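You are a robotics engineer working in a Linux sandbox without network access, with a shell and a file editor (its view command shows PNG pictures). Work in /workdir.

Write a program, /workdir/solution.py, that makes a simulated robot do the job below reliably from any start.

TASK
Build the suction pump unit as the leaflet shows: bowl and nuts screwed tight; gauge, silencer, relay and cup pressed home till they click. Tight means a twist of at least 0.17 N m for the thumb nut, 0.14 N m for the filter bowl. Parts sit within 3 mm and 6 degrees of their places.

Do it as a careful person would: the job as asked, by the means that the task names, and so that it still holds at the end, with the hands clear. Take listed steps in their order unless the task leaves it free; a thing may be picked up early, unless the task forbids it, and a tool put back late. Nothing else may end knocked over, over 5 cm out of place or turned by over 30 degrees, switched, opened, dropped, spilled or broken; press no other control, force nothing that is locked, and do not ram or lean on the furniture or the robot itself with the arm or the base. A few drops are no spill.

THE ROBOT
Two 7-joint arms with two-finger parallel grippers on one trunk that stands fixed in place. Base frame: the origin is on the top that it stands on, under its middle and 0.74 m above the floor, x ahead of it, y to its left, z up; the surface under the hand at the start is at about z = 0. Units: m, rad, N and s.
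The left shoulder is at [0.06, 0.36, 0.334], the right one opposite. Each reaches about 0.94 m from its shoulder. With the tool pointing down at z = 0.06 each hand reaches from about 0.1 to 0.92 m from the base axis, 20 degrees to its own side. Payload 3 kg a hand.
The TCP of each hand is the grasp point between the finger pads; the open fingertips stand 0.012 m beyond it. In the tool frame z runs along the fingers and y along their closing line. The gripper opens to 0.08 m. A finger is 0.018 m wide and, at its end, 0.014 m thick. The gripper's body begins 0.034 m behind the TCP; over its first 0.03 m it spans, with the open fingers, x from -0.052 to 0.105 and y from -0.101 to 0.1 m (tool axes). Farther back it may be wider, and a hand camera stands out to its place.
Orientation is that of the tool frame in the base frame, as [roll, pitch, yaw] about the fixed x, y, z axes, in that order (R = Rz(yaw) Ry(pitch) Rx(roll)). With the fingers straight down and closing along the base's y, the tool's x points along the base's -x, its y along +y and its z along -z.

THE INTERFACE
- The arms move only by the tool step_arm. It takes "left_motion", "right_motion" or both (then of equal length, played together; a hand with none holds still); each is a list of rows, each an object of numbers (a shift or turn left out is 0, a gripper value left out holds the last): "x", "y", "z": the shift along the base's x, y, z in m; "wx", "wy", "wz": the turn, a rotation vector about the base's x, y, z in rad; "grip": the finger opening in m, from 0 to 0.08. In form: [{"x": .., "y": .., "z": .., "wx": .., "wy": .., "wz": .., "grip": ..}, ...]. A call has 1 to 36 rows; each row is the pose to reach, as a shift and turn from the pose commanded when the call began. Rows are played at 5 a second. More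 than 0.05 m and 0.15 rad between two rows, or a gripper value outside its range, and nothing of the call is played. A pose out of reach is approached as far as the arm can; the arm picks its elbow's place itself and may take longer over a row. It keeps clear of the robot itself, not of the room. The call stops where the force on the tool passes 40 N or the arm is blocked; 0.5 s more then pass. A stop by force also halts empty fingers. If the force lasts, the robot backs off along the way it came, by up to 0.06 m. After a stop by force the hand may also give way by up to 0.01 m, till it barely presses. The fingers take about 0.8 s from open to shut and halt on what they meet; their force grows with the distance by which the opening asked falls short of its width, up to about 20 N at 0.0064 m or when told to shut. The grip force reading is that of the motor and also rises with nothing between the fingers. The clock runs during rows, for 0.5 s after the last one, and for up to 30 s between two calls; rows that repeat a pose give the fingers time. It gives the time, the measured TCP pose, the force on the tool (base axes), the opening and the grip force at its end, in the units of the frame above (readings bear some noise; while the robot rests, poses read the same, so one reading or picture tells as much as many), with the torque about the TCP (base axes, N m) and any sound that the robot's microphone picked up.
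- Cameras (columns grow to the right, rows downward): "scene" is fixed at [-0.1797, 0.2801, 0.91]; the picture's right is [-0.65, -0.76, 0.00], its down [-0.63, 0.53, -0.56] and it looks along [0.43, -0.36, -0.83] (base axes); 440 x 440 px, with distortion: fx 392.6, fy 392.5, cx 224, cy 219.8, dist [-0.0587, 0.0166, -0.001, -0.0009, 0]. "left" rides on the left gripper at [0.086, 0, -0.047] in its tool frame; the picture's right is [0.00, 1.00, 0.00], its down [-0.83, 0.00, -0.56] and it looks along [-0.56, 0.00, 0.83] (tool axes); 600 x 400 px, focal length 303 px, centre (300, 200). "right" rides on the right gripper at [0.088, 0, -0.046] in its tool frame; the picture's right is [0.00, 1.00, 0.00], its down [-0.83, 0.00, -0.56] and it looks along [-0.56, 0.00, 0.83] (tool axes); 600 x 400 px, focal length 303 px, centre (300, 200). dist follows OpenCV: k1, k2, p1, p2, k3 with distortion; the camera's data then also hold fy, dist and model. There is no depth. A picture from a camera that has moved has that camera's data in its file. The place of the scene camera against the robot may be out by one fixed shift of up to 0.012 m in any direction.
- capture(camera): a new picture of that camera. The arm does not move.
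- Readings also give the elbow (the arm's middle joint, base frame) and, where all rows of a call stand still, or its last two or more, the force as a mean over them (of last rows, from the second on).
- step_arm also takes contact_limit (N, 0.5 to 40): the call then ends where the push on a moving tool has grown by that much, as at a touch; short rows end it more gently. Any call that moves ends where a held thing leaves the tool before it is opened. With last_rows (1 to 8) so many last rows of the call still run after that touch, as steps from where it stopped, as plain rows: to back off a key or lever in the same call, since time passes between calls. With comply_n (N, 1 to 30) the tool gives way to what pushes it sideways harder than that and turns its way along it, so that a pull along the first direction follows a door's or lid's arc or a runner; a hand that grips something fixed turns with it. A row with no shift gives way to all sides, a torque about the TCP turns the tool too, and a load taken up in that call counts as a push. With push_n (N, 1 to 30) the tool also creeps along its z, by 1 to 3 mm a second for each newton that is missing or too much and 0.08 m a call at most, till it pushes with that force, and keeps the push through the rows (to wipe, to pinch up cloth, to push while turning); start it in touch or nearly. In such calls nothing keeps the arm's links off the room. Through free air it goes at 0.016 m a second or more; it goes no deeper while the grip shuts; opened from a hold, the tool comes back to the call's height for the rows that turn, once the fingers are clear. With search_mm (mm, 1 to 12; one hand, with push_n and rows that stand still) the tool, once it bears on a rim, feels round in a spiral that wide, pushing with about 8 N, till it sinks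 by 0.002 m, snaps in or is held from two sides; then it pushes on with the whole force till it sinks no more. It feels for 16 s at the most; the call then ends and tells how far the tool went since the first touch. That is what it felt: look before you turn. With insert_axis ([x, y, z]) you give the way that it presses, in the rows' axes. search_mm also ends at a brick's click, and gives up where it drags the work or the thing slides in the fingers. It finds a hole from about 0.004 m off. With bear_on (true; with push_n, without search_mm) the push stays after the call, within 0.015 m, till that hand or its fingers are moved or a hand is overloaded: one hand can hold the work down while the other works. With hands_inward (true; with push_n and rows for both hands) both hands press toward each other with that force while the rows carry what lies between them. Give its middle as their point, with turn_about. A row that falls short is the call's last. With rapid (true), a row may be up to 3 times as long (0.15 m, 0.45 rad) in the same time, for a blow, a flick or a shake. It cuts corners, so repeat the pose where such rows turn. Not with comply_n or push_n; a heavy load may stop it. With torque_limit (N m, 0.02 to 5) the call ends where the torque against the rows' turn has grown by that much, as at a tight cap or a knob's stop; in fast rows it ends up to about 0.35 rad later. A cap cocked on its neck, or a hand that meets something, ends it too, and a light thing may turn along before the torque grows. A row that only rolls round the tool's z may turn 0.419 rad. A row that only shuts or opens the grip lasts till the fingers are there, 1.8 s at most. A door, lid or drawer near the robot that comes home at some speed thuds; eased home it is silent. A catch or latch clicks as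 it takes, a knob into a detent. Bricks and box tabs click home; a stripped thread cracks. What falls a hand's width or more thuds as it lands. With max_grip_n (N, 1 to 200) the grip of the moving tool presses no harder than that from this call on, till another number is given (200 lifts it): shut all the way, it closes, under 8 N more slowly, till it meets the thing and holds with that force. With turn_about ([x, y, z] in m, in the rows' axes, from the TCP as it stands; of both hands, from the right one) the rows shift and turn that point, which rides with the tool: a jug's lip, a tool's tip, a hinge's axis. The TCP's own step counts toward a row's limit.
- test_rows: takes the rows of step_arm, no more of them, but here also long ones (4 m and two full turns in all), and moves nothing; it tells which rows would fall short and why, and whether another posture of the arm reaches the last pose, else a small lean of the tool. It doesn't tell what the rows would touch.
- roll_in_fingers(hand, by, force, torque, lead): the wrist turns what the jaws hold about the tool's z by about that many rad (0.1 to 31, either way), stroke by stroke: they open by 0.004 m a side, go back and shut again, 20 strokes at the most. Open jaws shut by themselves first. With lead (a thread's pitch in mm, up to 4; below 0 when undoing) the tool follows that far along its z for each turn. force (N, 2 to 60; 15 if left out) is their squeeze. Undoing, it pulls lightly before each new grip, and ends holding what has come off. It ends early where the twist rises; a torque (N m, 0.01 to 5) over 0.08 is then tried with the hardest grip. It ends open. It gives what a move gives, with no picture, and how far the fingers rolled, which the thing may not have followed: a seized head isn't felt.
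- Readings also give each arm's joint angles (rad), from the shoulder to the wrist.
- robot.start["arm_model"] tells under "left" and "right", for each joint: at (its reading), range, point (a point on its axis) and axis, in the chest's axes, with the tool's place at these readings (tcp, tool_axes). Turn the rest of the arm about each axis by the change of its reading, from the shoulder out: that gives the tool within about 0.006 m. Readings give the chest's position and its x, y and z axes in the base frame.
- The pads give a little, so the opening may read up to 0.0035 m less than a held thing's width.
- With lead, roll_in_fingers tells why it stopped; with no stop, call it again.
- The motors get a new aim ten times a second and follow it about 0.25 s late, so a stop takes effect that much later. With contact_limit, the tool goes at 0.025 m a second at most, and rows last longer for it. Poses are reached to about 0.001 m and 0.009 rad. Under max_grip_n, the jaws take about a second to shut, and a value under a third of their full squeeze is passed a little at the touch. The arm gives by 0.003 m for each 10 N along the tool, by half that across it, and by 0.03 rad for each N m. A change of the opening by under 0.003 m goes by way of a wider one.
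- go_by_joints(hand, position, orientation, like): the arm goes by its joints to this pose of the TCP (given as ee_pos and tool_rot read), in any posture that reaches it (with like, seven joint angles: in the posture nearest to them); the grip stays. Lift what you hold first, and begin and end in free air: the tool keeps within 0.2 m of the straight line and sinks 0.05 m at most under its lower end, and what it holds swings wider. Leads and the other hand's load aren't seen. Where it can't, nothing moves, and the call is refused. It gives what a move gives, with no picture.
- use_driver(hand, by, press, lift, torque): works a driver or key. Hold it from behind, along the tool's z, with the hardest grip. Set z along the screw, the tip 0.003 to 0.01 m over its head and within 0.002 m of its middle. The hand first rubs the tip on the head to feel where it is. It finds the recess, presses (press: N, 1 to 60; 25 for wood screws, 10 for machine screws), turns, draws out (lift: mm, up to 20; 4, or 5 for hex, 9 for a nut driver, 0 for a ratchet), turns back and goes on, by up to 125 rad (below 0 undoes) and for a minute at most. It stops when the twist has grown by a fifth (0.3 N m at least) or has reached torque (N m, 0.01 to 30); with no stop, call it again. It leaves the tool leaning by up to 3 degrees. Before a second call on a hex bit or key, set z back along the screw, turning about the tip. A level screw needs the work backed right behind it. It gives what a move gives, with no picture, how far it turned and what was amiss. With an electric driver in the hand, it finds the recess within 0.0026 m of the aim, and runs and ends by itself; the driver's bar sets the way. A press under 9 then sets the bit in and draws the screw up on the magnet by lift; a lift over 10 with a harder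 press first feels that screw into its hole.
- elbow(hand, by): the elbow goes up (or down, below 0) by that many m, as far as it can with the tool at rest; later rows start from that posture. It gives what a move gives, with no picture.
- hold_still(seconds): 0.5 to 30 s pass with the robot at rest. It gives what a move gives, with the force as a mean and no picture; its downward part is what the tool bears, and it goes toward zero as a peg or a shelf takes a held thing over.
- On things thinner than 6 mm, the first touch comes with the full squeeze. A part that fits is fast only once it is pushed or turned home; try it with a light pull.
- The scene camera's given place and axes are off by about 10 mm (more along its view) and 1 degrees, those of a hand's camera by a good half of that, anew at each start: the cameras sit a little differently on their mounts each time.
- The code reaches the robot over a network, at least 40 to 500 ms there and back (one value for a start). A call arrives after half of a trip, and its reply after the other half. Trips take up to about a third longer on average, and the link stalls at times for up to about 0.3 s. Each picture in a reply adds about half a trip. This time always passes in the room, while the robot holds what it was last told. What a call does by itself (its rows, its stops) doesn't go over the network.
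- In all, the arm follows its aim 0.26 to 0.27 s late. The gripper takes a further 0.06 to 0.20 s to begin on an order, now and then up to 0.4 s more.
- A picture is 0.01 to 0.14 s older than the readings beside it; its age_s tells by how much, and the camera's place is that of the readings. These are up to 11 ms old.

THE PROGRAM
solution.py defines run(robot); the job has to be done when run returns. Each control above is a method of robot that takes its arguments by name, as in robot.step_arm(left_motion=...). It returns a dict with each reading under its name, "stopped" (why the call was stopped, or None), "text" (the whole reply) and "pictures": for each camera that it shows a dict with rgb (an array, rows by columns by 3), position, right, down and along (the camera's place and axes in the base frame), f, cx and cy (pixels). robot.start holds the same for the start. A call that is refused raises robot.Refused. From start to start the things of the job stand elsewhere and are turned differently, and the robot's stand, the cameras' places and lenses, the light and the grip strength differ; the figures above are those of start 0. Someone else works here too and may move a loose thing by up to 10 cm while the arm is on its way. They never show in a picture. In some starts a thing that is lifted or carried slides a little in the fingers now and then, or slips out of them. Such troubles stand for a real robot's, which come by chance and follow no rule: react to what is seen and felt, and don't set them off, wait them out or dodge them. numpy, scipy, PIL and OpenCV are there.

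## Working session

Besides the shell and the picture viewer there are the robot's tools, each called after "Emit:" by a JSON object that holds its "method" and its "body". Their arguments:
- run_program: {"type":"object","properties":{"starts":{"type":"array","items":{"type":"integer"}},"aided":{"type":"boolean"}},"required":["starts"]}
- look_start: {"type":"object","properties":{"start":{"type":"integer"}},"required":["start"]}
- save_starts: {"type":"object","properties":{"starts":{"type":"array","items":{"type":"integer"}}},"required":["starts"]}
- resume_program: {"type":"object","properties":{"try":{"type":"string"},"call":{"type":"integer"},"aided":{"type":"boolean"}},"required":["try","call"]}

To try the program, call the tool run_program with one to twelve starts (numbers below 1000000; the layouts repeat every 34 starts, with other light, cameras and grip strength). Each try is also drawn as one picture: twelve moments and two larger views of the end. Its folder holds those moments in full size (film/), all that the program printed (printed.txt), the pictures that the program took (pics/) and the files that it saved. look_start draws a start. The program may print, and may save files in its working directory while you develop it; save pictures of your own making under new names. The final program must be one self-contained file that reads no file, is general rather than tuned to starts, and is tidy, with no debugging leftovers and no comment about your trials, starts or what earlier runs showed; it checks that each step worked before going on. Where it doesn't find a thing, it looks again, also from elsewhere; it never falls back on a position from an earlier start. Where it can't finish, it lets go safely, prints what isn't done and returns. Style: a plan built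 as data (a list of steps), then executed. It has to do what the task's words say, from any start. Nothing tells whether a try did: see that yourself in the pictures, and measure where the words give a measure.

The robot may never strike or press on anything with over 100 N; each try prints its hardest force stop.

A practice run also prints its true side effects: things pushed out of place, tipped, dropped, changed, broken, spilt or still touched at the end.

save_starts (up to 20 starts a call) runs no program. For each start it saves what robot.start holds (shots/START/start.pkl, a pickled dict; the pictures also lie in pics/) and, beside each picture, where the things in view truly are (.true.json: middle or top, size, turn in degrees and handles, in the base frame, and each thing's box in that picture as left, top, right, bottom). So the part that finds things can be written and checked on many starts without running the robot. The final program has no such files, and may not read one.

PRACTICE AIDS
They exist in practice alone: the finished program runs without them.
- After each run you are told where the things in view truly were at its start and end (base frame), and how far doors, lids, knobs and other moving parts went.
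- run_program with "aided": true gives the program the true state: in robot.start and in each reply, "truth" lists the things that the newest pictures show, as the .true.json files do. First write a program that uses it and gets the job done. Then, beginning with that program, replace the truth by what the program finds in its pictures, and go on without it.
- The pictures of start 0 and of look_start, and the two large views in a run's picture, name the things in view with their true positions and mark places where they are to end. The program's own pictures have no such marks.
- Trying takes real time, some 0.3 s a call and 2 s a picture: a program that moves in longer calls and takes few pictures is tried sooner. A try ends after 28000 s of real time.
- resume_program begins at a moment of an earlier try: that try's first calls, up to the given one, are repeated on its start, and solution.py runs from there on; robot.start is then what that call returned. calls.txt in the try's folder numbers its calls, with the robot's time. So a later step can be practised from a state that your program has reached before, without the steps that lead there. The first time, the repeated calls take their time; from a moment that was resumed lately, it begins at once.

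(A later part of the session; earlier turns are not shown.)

```bash
cd /workdir && ls && ls keep src && wc -l keep/solution_v8.py solution.py && diff <(cat src_old8/[a-w]*_*.py) <(cat src/[a-w]*_*.py)
```

```text
c0.pkl
c1.pkl
data
dev.py
dry.out
dry.sh
dry_all.out
e1.py
fake.py
keep
kin0.py
lg.sh
lib0.py
log.txt
mk.sh
o1.txt
o2.txt
pics
plot.py
prof
runs
sheet.py
shots
snap1
solution.py
src
src_old1
src_old2
src_old3
src_old4
src_old5
src_old6
src_old7
src_old8
start0
sub.py
t1.py
t10.py
t100.py
t101.py
t102.py
t103.py
t104.py
t105.py
t106.py
t107.py
t108.py
t109.py
t11.py
t110.py
t111.py
t112.py
t113.py
t114.py
t115.py
t116.py
t117.py
t118.py
t119.py
t12.py
t121.py
t122.py
t123.py
t124.py
t125.py
t126.py
t127.py
t128.py
t13.py
t14.py
t15.py
t16.py
t17.py
t18.py
t19.py
t2.py
t20.py
t21.py
t22.py
t23.py
t24.py
t25.py
t26.py
t27.py
t28.py
t29.py
t3.py
t30.py
t31.py
t32.py
t33.py
t34.py
t35.py
t36.py
t37.py
t38.py
t39.py
t4.py
t40.py
t41.py
t42.py
t43.py
t44.py
t45.py
t46.py
t47.py
t48.py
t49.py
t5.py
t50.py
t51.py
t52.py
t53.py
t54.py
t55.py
t56.py
t57.py
t58.py
t59.py
t6.py
t60.py
t61.py
t62.py
t7.py
t70.py
t71.py
t72.py
t73.py
t74.py
t75.py
t76.py
t77.py
t78.py
t8.py
t80.py
t81.py
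t82.py
t83.py
t84.py
t85.py
t86.py
t87.py
t88.py
t89.py
t9.py
t90.py
t91.py
t92.py
t93.py
t94.py
t95.py
t96.py
t97.py
t98.py
t99.py
top.py
truth.py
viz.py
keep:
017_start13
017_start15
017_start2
017_start20
017_start23
017_start9
018_start34
018_start35
018_start36
018_start37
018_start38
018_start39
018_start40
018_start41
018_start42
018_start43
018_start44
018_start45
019_start46
019_start47
019_start48
019_start49
019_start50
019_start51
019_start52
019_start53
019_start54
019_start55
019_start56
020_start57
020_start58
020_start59
020_start60
020_start61
020_start62
020_start63
020_start64
020_start65
020_start66
020_start67
021_start15
021_start21
023_start100
023_start69
023_start70
023_start72
023_start76
023_start77
023_start78
023_start79
023_start81
023_start82
023_start95
023_start99
024_start104
024_start111
024_start115
024_start117
024_start119
024_start125
024_start72
024_start78
024_start95
025_start136
025_start137
025_start138
025_start139
025_start140
025_start145
025_start148
025_start149
025_start151
025_start153
027_start170
027_start171
027_start173
027_start174
027_start175
027_start177
027_start178
027_start180
027_start181
027_start184
027_start188
027_start189
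029_start206
029_start216
029_start217
029_start219
029_start220
029_start221
029_start225
029_start226
029_start227
029_start229
029_start231
029_start232
030_start238
030_start239
030_start242
030_start244
030_start247
030_start252
030_start256
030_start258
030_start262
030_start267
030_start268
030_start269
035_start443
035_start445
035_start446
035_start447
035_start449
035_start450
035_start452
035_start453
035_start461
035_start468
035_start474
035_start475
037_start486
037_start487
038_start1026
038_start1031
solution_v8.py

src:
a_geometry.py
b_shapes.py
c_arms.py
d1_edges.py
d2_colour.py
d3_find.py
d4_room.py
e_body.py
exp0.py
f_bench.py
g_planner.py
h_skills.py
i_plan.py
kin.py
x_collect.py
x_exam.py
x_exp1.py
x_exp10.py
x_exp11.py
x_exp12.py
x_exp2.py
x_exp3.py
x_exp4.py
x_exp5.py
x_exp6.py
x_exp7.py
x_exp8.py
x_exp9.py
x_log.py
x_survey0.py
  2649 keep/solution_v8.py
  2892 solution.py
  5541 total
2073a2074,2093
>     def coaxing(self, stroke, opening=0.078):
>         """The best approach for laying one fingertip of an open hand on the part and drawing it along a stroke, or None."""
>         cloud, random, options = self.part.cloud(), np.random.default_rng(0), []
>         top = np.r_[self.part.centre[:2], cloud[:, 2].max()] - 0.05 * stroke
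>         corners, aside = box_points(hand_boxes(opening, fingers_only=True), 1), [0, 0.2 * np.ptp(cloud[:, 1]), 0]
>         for space in map(self.space, HANDS):
>             brood = lattice(DIAL, np.arange(0.2, 1.3, 0.15), DIAL, (-1, 1))
>             for _ in range(7):
>                 bearing, lean, twist, offset = brood.T
>                 rots = turn(2, bearing) @ turn(1, lean) @ turn(2, twist) @ DOWN
>                 lowest = corners[(rots[:, 2] @ corners.T).argmin(1)]
>                 tools = frame(rots, top + np.outer(offset.clip(-1, 1), aside)) @ shift(-lowest)
>                 gaps = np.min([space.hand_gap(poses, opening, reach=0.008) for poses in (tools, shift(stroke) @ tools)], 0)
>                 live = np.argsort(-gaps)[:600]
>                 live = live[np.argsort(-np.minimum(gaps[live], (space.arm_room(tools[live]) - 0.012) / 2))[:40]]
>                 brood = brood[live].repeat(25, 0) + random.normal(0, 0.12, (1000, 4)) * random.random((1000, 1))
>             costs = lean[live] ** 2 + pinch(gaps[live], 0.001)
>             options.append(descent(space, None, tools[live], opening, 0.045, costs, UP + 2 * unit(stroke)))
>         return cheapest(options)
> 
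2173a2194,2195
> MID_TABLE = 0.3
> COAXING_STROKE = 0.045
2222c2244
<         self.exits, self.doubted, self.staged, self.placed = {}, [], [], None
---
>         self.exits, self.doubted, self.staged, self.pinched, self.placed = {}, [], [], None, None
2297a2320,2321
>         if self.pinched and overlap(self.pinched, part) and self.coax(part):
>             return
2308c2332,2347
<         raise Trouble(f'the hands have no room at the {part.name}')
---
>         if part not in fresh or not self.coax(part):
>             raise Trouble(f'the hands have no room at the {part.name}')
> 
>     def coax(self, part):
>         """With a fingertip, draws a part that the fingers cannot get round toward mid-table. False if there is no way to."""
>         body, stroke = self.body, COAXING_STROKE * unit([MID_TABLE - part.centre[0], 0, 0])
>         self.pinched = None
>         if not (approach := Planner(self.bench, part).coaxing(stroke)):
>             return False
>         hand, tool = approach.hand, self.hover(approach, 0.004)
>         self.come_down(hand, shift(0.005 * UP) @ tool)
>         body.nudge(hand, -0.011 * UP, 3, 0.001)
>         body.glide(hand, self.reachable(hand, shift(stroke) @ body.pose(hand), 0.004), 20, 0.002)
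>         self.withdraw(hand)
>         self.bench.leads[part.at(shift(stroke / 2) @ part.pose)] = self.bench.leads.pop(part, 1.0)
>         return True
2437a2477
>         self.pinched = None if approach.grasp else part
```

```bash
cd /workdir && cp keep/solution_v8.py solution.py && python3 -c "import ast;ast.parse(open('solution.py').read());print('ok')"
```

```text
ok
```

Emit:
{"method": "run_program", "body": {"starts": [1032,1033,1034,1035,1036,1037,1038,1039,1040,1041,1042,1043], "aided": false}}

```text
start 1032: the program ran to its end; ended at 1053 s after 463 calls; force stops 0; side effects: none; picture: runs/041_start1032/film.png
truly, at the start (base frame, m): pump chassis middle [0.263, -0.229, 0.041], turned -91.0 degrees; rubber pad middle [0.284, 0.133, 0.014], turned -148.0 degrees; vacuum pump middle [0.167, 0.192, 0.03], turned 6.0 degrees; clamp plate middle [0.38, 0.03, 0.023], turned -90.0 degrees; filter element middle [0.191, -0.457, 0.023], turned 57.0 degrees; valve coil middle [0.429, -0.51, 0.015], turned 138.0 degrees; thumb nut middle [0.004, -0.093, 0.007], turned 4.0 degrees; thumb nut middle [0.186, 0.04, 0.015], turned -144.0 degrees; thumb nut middle [0.379, -0.158, 0.007], turned -116.0 degrees; filter bowl middle [0.109, -0.111, 0.024], turned 88.0 degrees; vacuum gauge middle [0.332, -0.403, 0.029], turned 149.0 degrees; bronze silencer middle [0.407, -0.407, 0.022], turned 127.0 degrees; relay middle [0.373, 0.174, 0.016], turned 36.0 degrees; leaflet middle [0.605, -0.236, 0.154], turned -91.0 degrees; small parts board middle [0.285, -0.445, 0.014], turned -90.0 degrees; large parts board middle [0.295, 0.03, 0.01], turned -90.0 degrees
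truly, at the end (base frame, m): pump chassis middle [0.265, -0.227, 0.041], turned -91.0 degrees; vacuum pump middle [0.309, -0.178, 0.051], turned -1.0 degrees; clamp plate middle [0.308, -0.179, 0.045], turned -92.0 degrees; filter element middle [0.222, -0.25, 0.048], turned 116.0 degrees; valve coil middle [0.221, -0.318, 0.052], turned 22.0 degrees; thumb nut middle [0.221, -0.318, 0.079], turned 94.0 degrees; thumb nut middle [0.307, -0.228, 0.054], turned -47.0 degrees; thumb nut middle [0.309, -0.128, 0.054], turned -61.0 degrees; filter bowl middle [0.109, -0.111, 0.024], turned 88.0 degrees; vacuum gauge middle [0.332, -0.403, 0.029], turned 149.0 degrees; bronze silencer middle [0.407, -0.407, 0.022], turned 127.0 degrees; suction cup middle [0.309, -0.568, 0.014], turned 37.0 degrees
Stopped: there is no room to turn the thumb nut. Not done: thumb nut, filter bowl, bronze silencer, vacuum gauge, suction cup, relay

start 1033: the program ran to its end; ended at 1724 s after 703 calls; force stops 2, the hardest at 40 N; side effects: none; picture: runs/041_start1033/film.png
truly, at the start (base frame, m): pump chassis middle [0.31, -0.17, 0.041], turned -90.0 degrees; rubber pad middle [0.106, 0.047, 0.006], turned -37.0 degrees; vacuum pump middle [0.481, -0.123, 0.03], turned -175.0 degrees; clamp plate middle [0.43, 0.08, 0.023], turned -90.0 degrees; filter element middle [0.413, -0.332, 0.015], turned 155.0 degrees; valve coil middle [0.164, -0.096, 0.015], turned 6.0 degrees; thumb nut middle [0.069, -0.065, 0.007], turned -121.0 degrees; thumb nut middle [0.227, 0.105, 0.015], turned -90.0 degrees; thumb nut middle [0.443, -0.197, 0.007], turned -171.0 degrees; filter bowl middle [0.401, -0.519, 0.024], turned 127.0 degrees; vacuum gauge middle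 [0.18, -0.194, 0.021], turned 114.0 degrees; bronze silencer middle [0.268, -0.531, 0.022], turned 160.0 degrees; relay middle [0.316, 0.006, 0.024], turned 123.0 degrees; suction cup middle [0.193, -0.345, 0.022], turned -24.0 degrees; leaflet middle [0.634, -0.116, 0.154], turned -90.0 degrees; small parts board middle [0.264, -0.402, 0.014], turned -91.0 degrees
truly, at the end (base frame, m): pump chassis middle [0.311, -0.165, 0.041], turned -91.0 degrees; vacuum pump middle [0.353, -0.116, 0.051], turned -90.0 degrees; clamp plate middle [0.353, -0.116, 0.045], turned -91.0 degrees; filter element middle [0.268, -0.19, 0.048], turned 119.0 degrees; valve coil middle [0.268, -0.257, 0.052], turned -23.0 degrees; thumb nut middle [0.354, -0.066, 0.054], turned 138.0 degrees; thumb nut middle [0.267, -0.257, 0.073], turned 1.0 degrees; thumb nut middle [0.353, -0.166, 0.054], turned 67.0 degrees; filter bowl middle [0.268, -0.19, 0.049], turned 48.0 degrees; vacuum gauge middle [0.269, -0.12, 0.038], turned 72.0 degrees; bronze silencer middle [0.352, -0.218, 0.037], turned 50.0 degrees; relay middle [0.351, -0.263, 0.035], turned 89.0 degrees; suction cup middle [0.27, -0.067, 0.047], turned 37.0 degrees
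The pump unit is built.

start 1034: the program ran to its end; ended at 1916 s after 806 calls; force stops 0; side effects: none; picture: runs/041_start1034/film.png
truly, at the start (base frame, m): pump chassis middle [0.31, -0.27, 0.041], turned -90.0 degrees; rubber pad middle [0.455, 0.088, 0.012], turned 98.0 degrees; vacuum pump middle [0.148, -0.117, 0.03], turned 32.0 degrees; clamp plate middle [0.43, -0.02, 0.023], turned -90.0 degrees; filter element middle [0.505, -0.49, 0.015], turned -108.0 degrees; thumb nut middle [0.376, 0.08, 0.015], turned 66.0 degrees; thumb nut middle [0.371, -0.132, 0.011], turned -3.0 degrees; thumb nut middle [0.444, -0.191, 0.007], turned 162.0 degrees; filter bowl middle [0.29, -0.517, 0.032], turned -25.0 degrees; vacuum gauge middle [0.187, -0.439, 0.021], turned -162.0 degrees; bronze silencer middle [0.33, -0.569, 0.016], turned -146.0 degrees; relay middle [0.189, -0.297, 0.016], turned -154.0 degrees; suction cup middle [0.495, -0.523, 0.011], turned -7.0 degrees; leaflet middle [0.651, -0.303, 0.154], turned -88.0 degrees; small parts board middle [0.335, -0.495, 0.014], turned -90.0 degrees; large parts board middle [0.345, -0.019, 0.01], turned -90.0 degrees
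truly, at the end (base frame, m): pump chassis middle [0.309, -0.268, 0.041], turned -90.0 degrees; clamp plate middle [0.352, -0.218, 0.045], turned -90.0 degrees; filter element middle [0.267, -0.293, 0.048], turned -55.0 degrees; valve coil middle [0.267, -0.359, 0.052], turned -126.0 degrees; thumb nut middle [0.267, -0.36, 0.073], turned -87.0 degrees; thumb nut middle [0.351, -0.268, 0.054], turned -162.0 degrees; filter bowl middle [0.267, -0.293, 0.049], turned 10.0 degrees; bronze silencer middle [0.351, -0.32, 0.037], turned -36.0 degrees; relay middle [0.351, -0.365, 0.035], turned 89.0 degrees
The pump unit is built.

start 1035: the program ran to its end; ended at 554 s after 256 calls; force stops 0; side effects: none; picture: runs/041_start1035/film.png
truly, at the start (base frame, m): pump chassis middle [0.31, -0.57, 0.041], turned -90.0 degrees; rubber pad middle [0.228, -0.293, 0.014], turned -25.0 degrees; vacuum pump middle [0.367, -0.328, 0.038], turned 38.0 degrees; clamp plate middle [0.43, -0.32, 0.023], turned -90.0 degrees; filter element middle [0.159, -0.921, 0.015], turned 10.0 degrees; valve coil middle [0.157, -0.791, 0.015], turned 52.0 degrees; thumb nut middle [0.435, -0.17, 0.007], turned 35.0 degrees; thumb nut middle [0.408, -0.416, 0.015], turned -131.0 degrees; thumb nut middle [0.296, -0.262, 0.015], turned 165.0 degrees; filter bowl middle [0.177, -0.596, 0.024], turned 156.0 degrees; vacuum gauge middle [0.182, -0.508, 0.021], turned 158.0 degrees; bronze silencer middle [0.407, -0.697, 0.022], turned 0.0 degrees; relay middle [0.457, -0.592, 0.016], turned 146.0 degrees; suction cup middle [0.42, -0.906, 0.014], turned -59.0 degrees; red plug middle [0.41, -0.054, 0.008], turned -90.0 degrees; red plug middle [0.41, -0.126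, 0.008], turned -90.0 degrees
truly, at the end (base frame, m): pump chassis middle [0.31, -0.57, 0.041], turned -90.0 degrees; rubber pad middle [0.159, -0.128, 0.006], turned -145.0 degrees; vacuum pump middle [0.367, -0.328, 0.038], turned 38.0 degrees; clamp plate middle [0.43, -0.32, 0.023], turned -90.0 degrees; thumb nut middle [0.435, -0.17, 0.007], turned 35.0 degrees; thumb nut middle [0.296, -0.262, 0.015], turned 165.0 degrees; vacuum gauge middle [0.182, -0.508, 0.021], turned 158.0 degrees; bronze silencer middle [0.407, -0.697, 0.022], turned 0.0 degrees; relay middle [0.161, -0.007, 0.016], turned -3.0 degrees; suction cup middle [0.42, -0.906, 0.014], turned -59.0 degrees
Stopped: the arm cannot go down there. Not done: rubber pad, vacuum pump, clamp plate, thumb nut, thumb nut, valve coil, filter element, thumb nut, filter bowl, bronze silencer, vacuum gauge, suction cup, relay

start 1036: the program ran to its end; ended at 826 s after 377 calls; force stops 0; side effects: none; picture: runs/041_start1036/film.png
truly, at the start (base frame, m): pump chassis middle [0.299, -0.171, 0.041], turned -86.0 degrees; rubber pad middle [0.203, 0.005, 0.012], turned -96.0 degrees; vacuum pump middle [0.12, -0.201, 0.03], turned 148.0 degrees; clamp plate middle [0.423, 0.082, 0.023], turned -91.0 degrees; valve coil middle [0.374, -0.541, 0.015], turned 111.0 degrees; thumb nut middle [0.42, 0.173, 0.015], turned -31.0 degrees; thumb nut middle [0.268, 0.239, 0.007], turned -100.0 degrees; thumb nut middle [0.217, 0.072, 0.015], turned -38.0 degrees; filter bowl middle [0.422, -0.092, 0.024], turned 145.0 degrees; vacuum gauge middle [0.261, -0.381, 0.029], turned 67.0 degrees; relay middle [0.28, 0.142, 0.024], turned -97.0 degrees; suction cup middle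 [0.542, -0.42, 0.014], turned -25.0 degrees; leaflet middle [0.624, -0.098, 0.154], turned -84.0 degrees; large parts board middle [0.338, 0.084, 0.01], turned -91.0 degrees; red plug middle [0.41, 0.274, 0.008], turned -90.0 degrees; red plug middle [0.41, 0.346, 0.008], turned -90.0 degrees
truly, at the end (base frame, m): pump chassis middle [0.299, -0.17, 0.041], turned -85.0 degrees; rubber pad middle [0.337, -0.115, 0.015], turned -175.0 degrees; vacuum pump middle [0.337, -0.116, 0.051], turned -175.0 degrees; clamp plate middle [0.337, -0.116, 0.045], turned -85.0 degrees; valve coil middle [0.261, 0.033, 0.023], turned 22.0 degrees; thumb nut middle [0.341, -0.166, 0.054], turned -109.0 degrees; thumb nut middle [0.268, 0.239, 0.007], turned -100.0 degrees; thumb nut middle [0.332, -0.066, 0.054], turned -96.0 degrees; filter bowl middle [0.422, -0.092, 0.024], turned 145.0 degrees; vacuum gauge middle [0.261, -0.381, 0.029], turned 67.0 degrees; relay middle [0.28, 0.142, 0.024], turned -97.0 degrees; suction cup middle [0.542, -0.42, 0.014], turned -25.0 degrees
Stopped: the arm cannot go down there. Not done: valve coil, filter element, thumb nut, filter bowl, bronze silencer, vacuum gauge, suction cup, relay

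start 1037: the program ran to its end; ended at 1611 s after 711 calls; force stops 0; side effects: none; picture: runs/041_start1037/film.png
truly, at the start (base frame, m): pump chassis middle [0.31, -0.17, 0.041], turned -90.0 degrees; rubber pad middle [0.253, 0.02, 0.014], turned 123.0 degrees; vacuum pump middle [0.366, 0.037, 0.038], turned 25.0 degrees; clamp plate middle [0.43, 0.08, 0.023], turned -90.0 degrees; filter element middle [0.462, -0.276, 0.015], turned -12.0 degrees; valve coil middle [0.457, -0.171, 0.015], turned -22.0 degrees; thumb nut middle [0.349, 0.241, 0.007], turned -2.0 degrees; filter bowl middle [0.11, -0.214, 0.024], turned -137.0 degrees; vacuum gauge middle [0.192, -0.258, 0.021], turned -134.0 degrees; bronze silencer middle [0.465, -0.405, 0.022], turned -133.0 degrees; relay middle [0.095, -0.146, 0.016], turned 94.0 degrees; leaflet middle [0.618, -0.206, 0.154], turned -92.0 degrees; small parts board middle [0.335, -0.395, 0.014], turned -90.0 degrees; large parts board middle [0.345, 0.08, 0.01], turned -90.0 degrees; red plug middle [0.41, 0.274, 0.008], turned -90.0 degrees; red plug middle [0.41, 0.346, 0.008], turned -90.0 degrees
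truly, at the end (base frame, m): pump chassis middle [0.31, -0.167, 0.041], turned -91.0 degrees; rubber pad middle [0.354, -0.117, 0.015], turned 179.0 degrees; vacuum pump middle [0.352, -0.118, 0.051], turned 89.0 degrees; clamp plate middle [0.352, -0.117, 0.045], turned -91.0 degrees; filter element middle [0.269, -0.192, 0.048], turned -40.0 degrees; valve coil middle [0.268, -0.259, 0.052], turned -143.0 degrees; thumb nut middle [0.352, -0.168, 0.054], turned -147.0 degrees; thumb nut middle [0.267, -0.259, 0.073], turned -112.0 degrees; filter bowl middle [0.268, -0.192, 0.049], turned -105.0 degrees; vacuum gauge middle [0.269, -0.122, 0.038], turned -34.0 degrees; bronze silencer middle [0.352, -0.22, 0.037], turned -68.0 degrees; relay middle [0.351, -0.265, 0.035], turned 179.0 degrees; suction cup middle [0.269, -0.069, 0.047], turned -170.0 degrees
The pump unit is built.

start 1038: the program ran to its end; ended at 1371 s after 658 calls; force stops 0; side effects: none; picture: runs/041_start1038/film.png
truly, at the start (base frame, m): pump chassis middle [0.276, -0.177, 0.041], turned -86.0 degrees; rubber pad middle [0.347, 0.098, 0.014], turned -111.0 degrees; vacuum pump middle [0.131, 0.086, 0.03], turned -155.0 degrees; clamp plate middle [0.43, 0.08, 0.023], turned -90.0 degrees; filter element middle [0.482, -0.367, 0.015], turned -96.0 degrees; valve coil middle [0.393, -0.504, 0.015], turned 17.0 degrees; thumb nut middle [0.462, -0.073, 0.007], turned -75.0 degrees; thumb nut middle [0.4, -0.062, 0.007], turned -93.0 degrees; thumb nut middle [0.238, -0.019, 0.015], turned 150.0 degrees; filter bowl middle [0.28, -0.536, 0.024], turned -145.0 degrees; vacuum gauge middle [0.197, -0.391, 0.021], turned 82.0 degrees; bronze silencer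 middle [0.491, -0.486, 0.022], turned 12.0 degrees; relay middle [0.113, -0.105, 0.016], turned -2.0 degrees; suction cup middle [0.376, -0.397, 0.022], turned 71.0 degrees; leaflet middle [0.646, -0.21, 0.154], turned -88.0 degrees; small parts board middle [0.335, -0.395, 0.014], turned -90.0 degrees
truly, at the end (base frame, m): pump chassis middle [0.275, -0.174, 0.041], turned -86.0 degrees; vacuum pump middle [0.314, -0.122, 0.051], turned -176.0 degrees; clamp plate middle [0.313, -0.121, 0.045], turned -86.0 degrees; filter element middle [0.235, -0.201, 0.048], turned -118.0 degrees; valve coil middle [0.239, -0.268, 0.052], turned -5.0 degrees; thumb nut middle [0.311, -0.072, 0.054], turned -98.0 degrees; thumb nut middle [0.317, -0.172, 0.054], turned -73.0 degrees; thumb nut middle [0.239, -0.269, 0.073], turned -179.0 degrees; filter bowl middle [0.235, -0.202, 0.049], turned -144.0 degrees; vacuum gauge middle [0.23, -0.132, 0.038], turned -19.0 degrees; bronze silencer middle [0.32, -0.224, 0.037], turned -85.0 degrees; relay middle [0.323, -0.269, 0.035], turned 4.0 degrees; suction cup middle [0.227, -0.079, 0.047], turned 118.0 degrees
The pump unit is built.

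start 1039: the program ran to its end; ended at 1621 s after 760 calls; force stops 0; side effects: none; picture: runs/041_start1039/film.png
truly, at the start (base frame, m): pump chassis middle [0.26, -0.22, 0.041], turned -90.0 degrees; rubber pad middle [0.133, 0.182, 0.006], turned -40.0 degrees; vacuum pump middle [0.013, -0.098, 0.03], turned 136.0 degrees; clamp plate middle [0.38, 0.03, 0.023], turned -90.0 degrees; filter element middle [0.445, -0.276, 0.015], turned -75.0 degrees; valve coil middle [0.291, -0.546, 0.023], turned 1.0 degrees; thumb nut middle [0.242, 0.038, 0.015], turned -128.0 degrees; thumb nut middle [0.302, 0.185, 0.007], turned 80.0 degrees; thumb nut middle [0.41, -0.108, 0.007], turned 134.0 degrees; filter bowl middle [0.125, -0.172, 0.024], turned 42.0 degrees; vacuum gauge middle [0.399, -0.183, 0.021], turned -108.0 degrees; bronze silencer middle [0.277, -0.472, 0.016], turned 60.0 degrees; relay middle [0.132, -0.087, 0.016], turned 149.0 degrees; suction cup middle [0.367, -0.508, 0.022], turned 51.0 degrees; leaflet middle [0.605, -0.171, 0.154], turned -89.0 degrees; small parts board middle [0.31, -0.485, 0.014], turned -113.0 degrees
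truly, at the end (base frame, m): pump chassis middle [0.26, -0.218, 0.041], turned -91.0 degrees; vacuum pump middle [0.302, -0.168, 0.051], turned -91.0 degrees; clamp plate middle [0.302, -0.168, 0.045], turned -90.0 degrees; filter element middle [0.217, -0.242, 0.048], turned 172.0 degrees; valve coil middle [0.217, -0.309, 0.052], turned -50.0 degrees; thumb nut middle [0.217, -0.309, 0.073], turned -13.0 degrees; thumb nut middle [0.303, -0.118, 0.054], turned 21.0 degrees; thumb nut middle [0.302, -0.218, 0.054], turned 59.0 degrees; filter bowl middle [0.218, -0.243, 0.049], turned 56.0 degrees; vacuum gauge middle [0.218, -0.173, 0.038], turned -110.0 degrees; bronze silencer middle [0.301, -0.27, 0.037], turned -164.0 degrees; relay middle [0.301, -0.315, 0.035], turned -90.0 degrees; suction cup middle [0.219, -0.12, 0.047], turned 64.0 degrees
The pump unit is built.

start 1040: the program ran to its end; ended at 2026 s after 889 calls; force stops 0; side effects: none; picture: runs/041_start1040/film.png
truly, at the start (base frame, m): pump chassis middle [0.276, -0.122, 0.041], turned -92.0 degrees; rubber pad middle [0.281, 0.286, 0.006], turned -128.0 degrees; vacuum pump middle [0.265, 0.132, 0.038], turned 33.0 degrees; clamp plate middle [0.38, 0.13, 0.023], turned -90.0 degrees; filter element middle [0.433, -0.196, 0.015], turned 87.0 degrees; valve coil middle [0.429, -0.466, 0.015], turned -81.0 degrees; thumb nut middle [0.437, 0.19, 0.007], turned 33.0 degrees; thumb nut middle [0.113, -0.005, 0.007], turned 73.0 degrees; thumb nut middle [0.205, 0.226, 0.015], turned -33.0 degrees; filter bowl middle [0.264, -0.284, 0.032], turned -169.0 degrees; vacuum gauge middle [0.206, -0.458, 0.021], turned -94.0 degrees; bronze silencer middle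 [0.162, -0.449, 0.008], turned -142.0 degrees; relay middle [0.143, -0.073, 0.016], turned -19.0 degrees; suction cup middle [0.129, -0.177, 0.014], turned -49.0 degrees; leaflet middle [0.597, -0.041, 0.154], turned -94.0 degrees; small parts board middle [0.285, -0.345, 0.014], turned -90.0 degrees
truly, at the end (base frame, m): pump chassis middle [0.276, -0.12, 0.041], turned -93.0 degrees; vacuum pump middle [0.32, -0.072, 0.051], turned 87.0 degrees; clamp plate middle [0.32, -0.071, 0.045], turned -93.0 degrees; filter element middle [0.233, -0.143, 0.048], turned 49.0 degrees; valve coil middle [0.228, -0.209, 0.052], turned 139.0 degrees; thumb nut middle [0.317, -0.122, 0.054], turned -92.0 degrees; thumb nut middle [0.322, -0.022, 0.054], turned 73.0 degrees; thumb nut middle [0.229, -0.209, 0.073], turned 77.0 degrees; filter bowl middle [0.232, -0.142, 0.049], turned -96.0 degrees; vacuum gauge middle [0.236, -0.073, 0.038], turned -98.0 degrees; bronze silencer middle [0.315, -0.174, 0.037], turned -57.0 degrees; relay middle [0.313, -0.218, 0.035], turned -93.0 degrees; suction cup middle [0.238, -0.02, 0.047], turned -133.0 degrees
The pump unit is built.

start 1041: the program ran to its end; ended at 1431 s after 656 calls; force stops 1, the hardest at 58 N; side effects: none; picture: runs/041_start1041/film.png
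truly, at the start (base frame, m): pump chassis middle [0.31, -0.47, 0.041], turned -90.0 degrees; rubber pad middle [0.097, -0.197, 0.006], turned 64.0 degrees; vacuum pump middle [0.195, -0.224, 0.034], turned 35.0 degrees; clamp plate middle [0.43, -0.22, 0.023], turned -90.0 degrees; filter element middle [0.107, -0.764, 0.023], turned 54.0 degrees; valve coil middle [0.449, -0.633, 0.015], turned 164.0 degrees; thumb nut middle [0.291, -0.248, 0.015], turned -77.0 degrees; thumb nut middle [0.432, -0.327, 0.011], turned 174.0 degrees; thumb nut middle [0.193, -0.415, 0.007], turned -166.0 degrees; filter bowl middle [0.1, -0.678, 0.032], turned 95.0 degrees; vacuum gauge middle [0.454, -0.416, 0.021], turned 45.0 degrees; bronze silencer middle [0.098, -0.723, 0.016], turned -118.0 degrees; relay middle [0.294, -0.084, 0.016], turned -87.0 degrees; suction cup middle [0.189, -0.478, 0.014], turned 177.0 degrees; small parts board middle [0.204, -0.697, 0.014], turned -83.0 degrees; leaflet middle [0.634, -0.379, 0.154], turned -91.0 degrees
truly, at the end (base frame, m): pump chassis middle [0.31, -0.469, 0.041], turned -90.0 degrees; vacuum pump middle [0.352, -0.418, 0.051], turned 90.0 degrees; clamp plate middle [0.351, -0.418, 0.045], turned -90.0 degrees; filter element middle [0.37, -0.183, 0.023], turned -139.0 degrees; valve coil middle [0.269, -0.561, 0.052], turned 58.0 degrees; thumb nut middle [0.352, -0.369, 0.054], turned -132.0 degrees; thumb nut middle [0.432, -0.327, 0.011], turned 173.0 degrees; thumb nut middle [0.352, -0.469, 0.054], turned 46.0 degrees; vacuum gauge middle [0.454, -0.416, 0.021], turned 45.0 degrees; suction cup middle [0.189, -0.478, 0.014], turned 177.0 degrees
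Stopped: the arm cannot go down there. Not done: filter element, thumb nut, filter bowl, bronze silencer, vacuum gauge, suction cup, relay

start 1042: the program ran to its end; ended at 1215 s after 514 calls; force stops 0; side effects: none; picture: runs/041_start1042/film.png
truly, at the start (base frame, m): pump chassis middle [0.272, -0.227, 0.041], turned -93.0 degrees; rubber pad middle [0.336, 0.17, 0.006], turned 114.0 degrees; vacuum pump middle [0.274, 0.0, 0.038], turned 107.0 degrees; clamp plate middle [0.43, 0.03, 0.023], turned -90.0 degrees; filter element middle [0.323, -0.589, 0.015], turned -4.0 degrees; valve coil middle [0.394, -0.153, 0.015], turned -81.0 degrees; thumb nut middle [0.233, 0.114, 0.015], turned 102.0 degrees; thumb nut middle [0.186, 0.091, 0.007], turned 147.0 degrees; thumb nut middle [0.405, -0.272, 0.007], turned -106.0 degrees; filter bowl middle [0.456, -0.545, 0.018], turned 32.0 degrees; vacuum gauge middle [0.268, -0.395, 0.029], turned 108.0 degrees; bronze silencer middle [0.177, -0.418, 0.022], turned 117.0 degrees; relay middle [0.08, -0.098, 0.016], turned -173.0 degrees; suction cup middle [0.284, -0.51, 0.022], turned -155.0 degrees; leaflet middle [0.626, -0.299, 0.154], turned -94.0 degrees; small parts board middle [0.335, -0.445, 0.014], turned -90.0 degrees
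truly, at the end (base frame, m): pump chassis middle [0.272, -0.226, 0.041], turned -93.0 degrees; rubber pad middle [0.317, -0.179, 0.015], turned 87.0 degrees; vacuum pump middle [0.317, -0.178, 0.051], turned 87.0 degrees; clamp plate middle [0.317, -0.179, 0.045], turned -93.0 degrees; filter element middle [0.229, -0.249, 0.048], turned -1.0 degrees; valve coil middle [0.225, -0.317, 0.052], turned 134.0 degrees; thumb nut middle [0.314, -0.229, 0.054], turned 121.0 degrees; thumb nut middle [0.32, -0.129, 0.054], turned 118.0 degrees; thumb nut middle [0.225, -0.316, 0.079], turned -56.0 degrees; filter bowl middle [0.456, -0.545, 0.018], turned 32.0 degrees; vacuum gauge middle [0.268, -0.395, 0.029], turned 108.0 degrees; bronze silencer middle [0.177, -0.418, 0.022], turned 117.0 degrees; relay middle [0.08, -0.098, 0.016], turned -173.0 degrees; suction cup middle [0.284, -0.51, 0.022], turned -155.0 degrees
Stopped: there is no room to turn the thumb nut. Not done: thumb nut, filter bowl, bronze silencer, vacuum gauge, suction cup, relay

start 1043: the program ran to its end; ended at 954 s after 398 calls; force stops 0; side effects: none; picture: runs/041_start1043/film.png
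truly, at the start (base frame, m): pump chassis middle [0.31, -0.37, 0.041], turned -90.0 degrees; rubber pad middle [0.255, -0.206, 0.014], turned 115.0 degrees; vacuum pump middle [0.361, -0.209, 0.038], turned 131.0 degrees; clamp plate middle [0.43, -0.12, 0.023], turned -90.0 degrees; filter element middle [0.462, -0.408, 0.015], turned -65.0 degrees; valve coil middle [0.47, -0.355, 0.015], turned 83.0 degrees; thumb nut middle [0.422, -0.299, 0.007], turned -157.0 degrees; thumb nut middle [0.431, -0.251, 0.007], turned 120.0 degrees; thumb nut middle [0.159, -0.036, 0.007], turned -24.0 degrees; filter bowl middle [0.157, -0.599, 0.024], turned 67.0 degrees; vacuum gauge middle [0.197, -0.404, 0.021], turned 0.0 degrees; bronze silencer middle [0.469, -0.312, 0.022], turned 5.0 degrees; relay middle [0.177, -0.193, 0.016], turned -120.0 degrees; suction cup middle [0.478, -0.707, 0.014], turned 51.0 degrees; small parts board middle [0.335, -0.595, 0.014], turned -90.0 degrees; leaflet middle [0.651, -0.395, 0.154], turned -91.0 degrees
truly, at the end (base frame, m): pump chassis middle [0.311, -0.369, 0.041], turned -90.0 degrees; rubber pad middle [0.352, -0.319, 0.015], turned -90.0 degrees; vacuum pump middle [0.353, -0.318, 0.051], turned 91.0 degrees; clamp plate middle [0.353, -0.318, 0.045], turned -90.0 degrees; filter element middle [0.462, -0.408, 0.015], turned -65.0 degrees; valve coil middle [0.28, -0.109, 0.023], turned 112.0 degrees; thumb nut middle [0.353, -0.368, 0.054], turned -97.0 degrees; thumb nut middle [0.352, -0.268, 0.054], turned 126.0 degrees; thumb nut middle [0.159, -0.036, 0.007], turned -24.0 degrees; filter bowl middle [0.157, -0.599, 0.024], turned 67.0 degrees; vacuum gauge middle [0.197, -0.404, 0.021], turned 0.0 degrees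; bronze silencer middle [0.469, -0.312, 0.022], turned 5.0 degrees; relay middle [0.177, -0.193, 0.016], turned -120.0 degrees; suction cup middle [0.478, -0.707, 0.014], turned 51.0 degrees
Stopped: the arm cannot go down there. Not done: valve coil, filter element, thumb nut, filter bowl, bronze silencer, vacuum gauge, suction cup, relay
```

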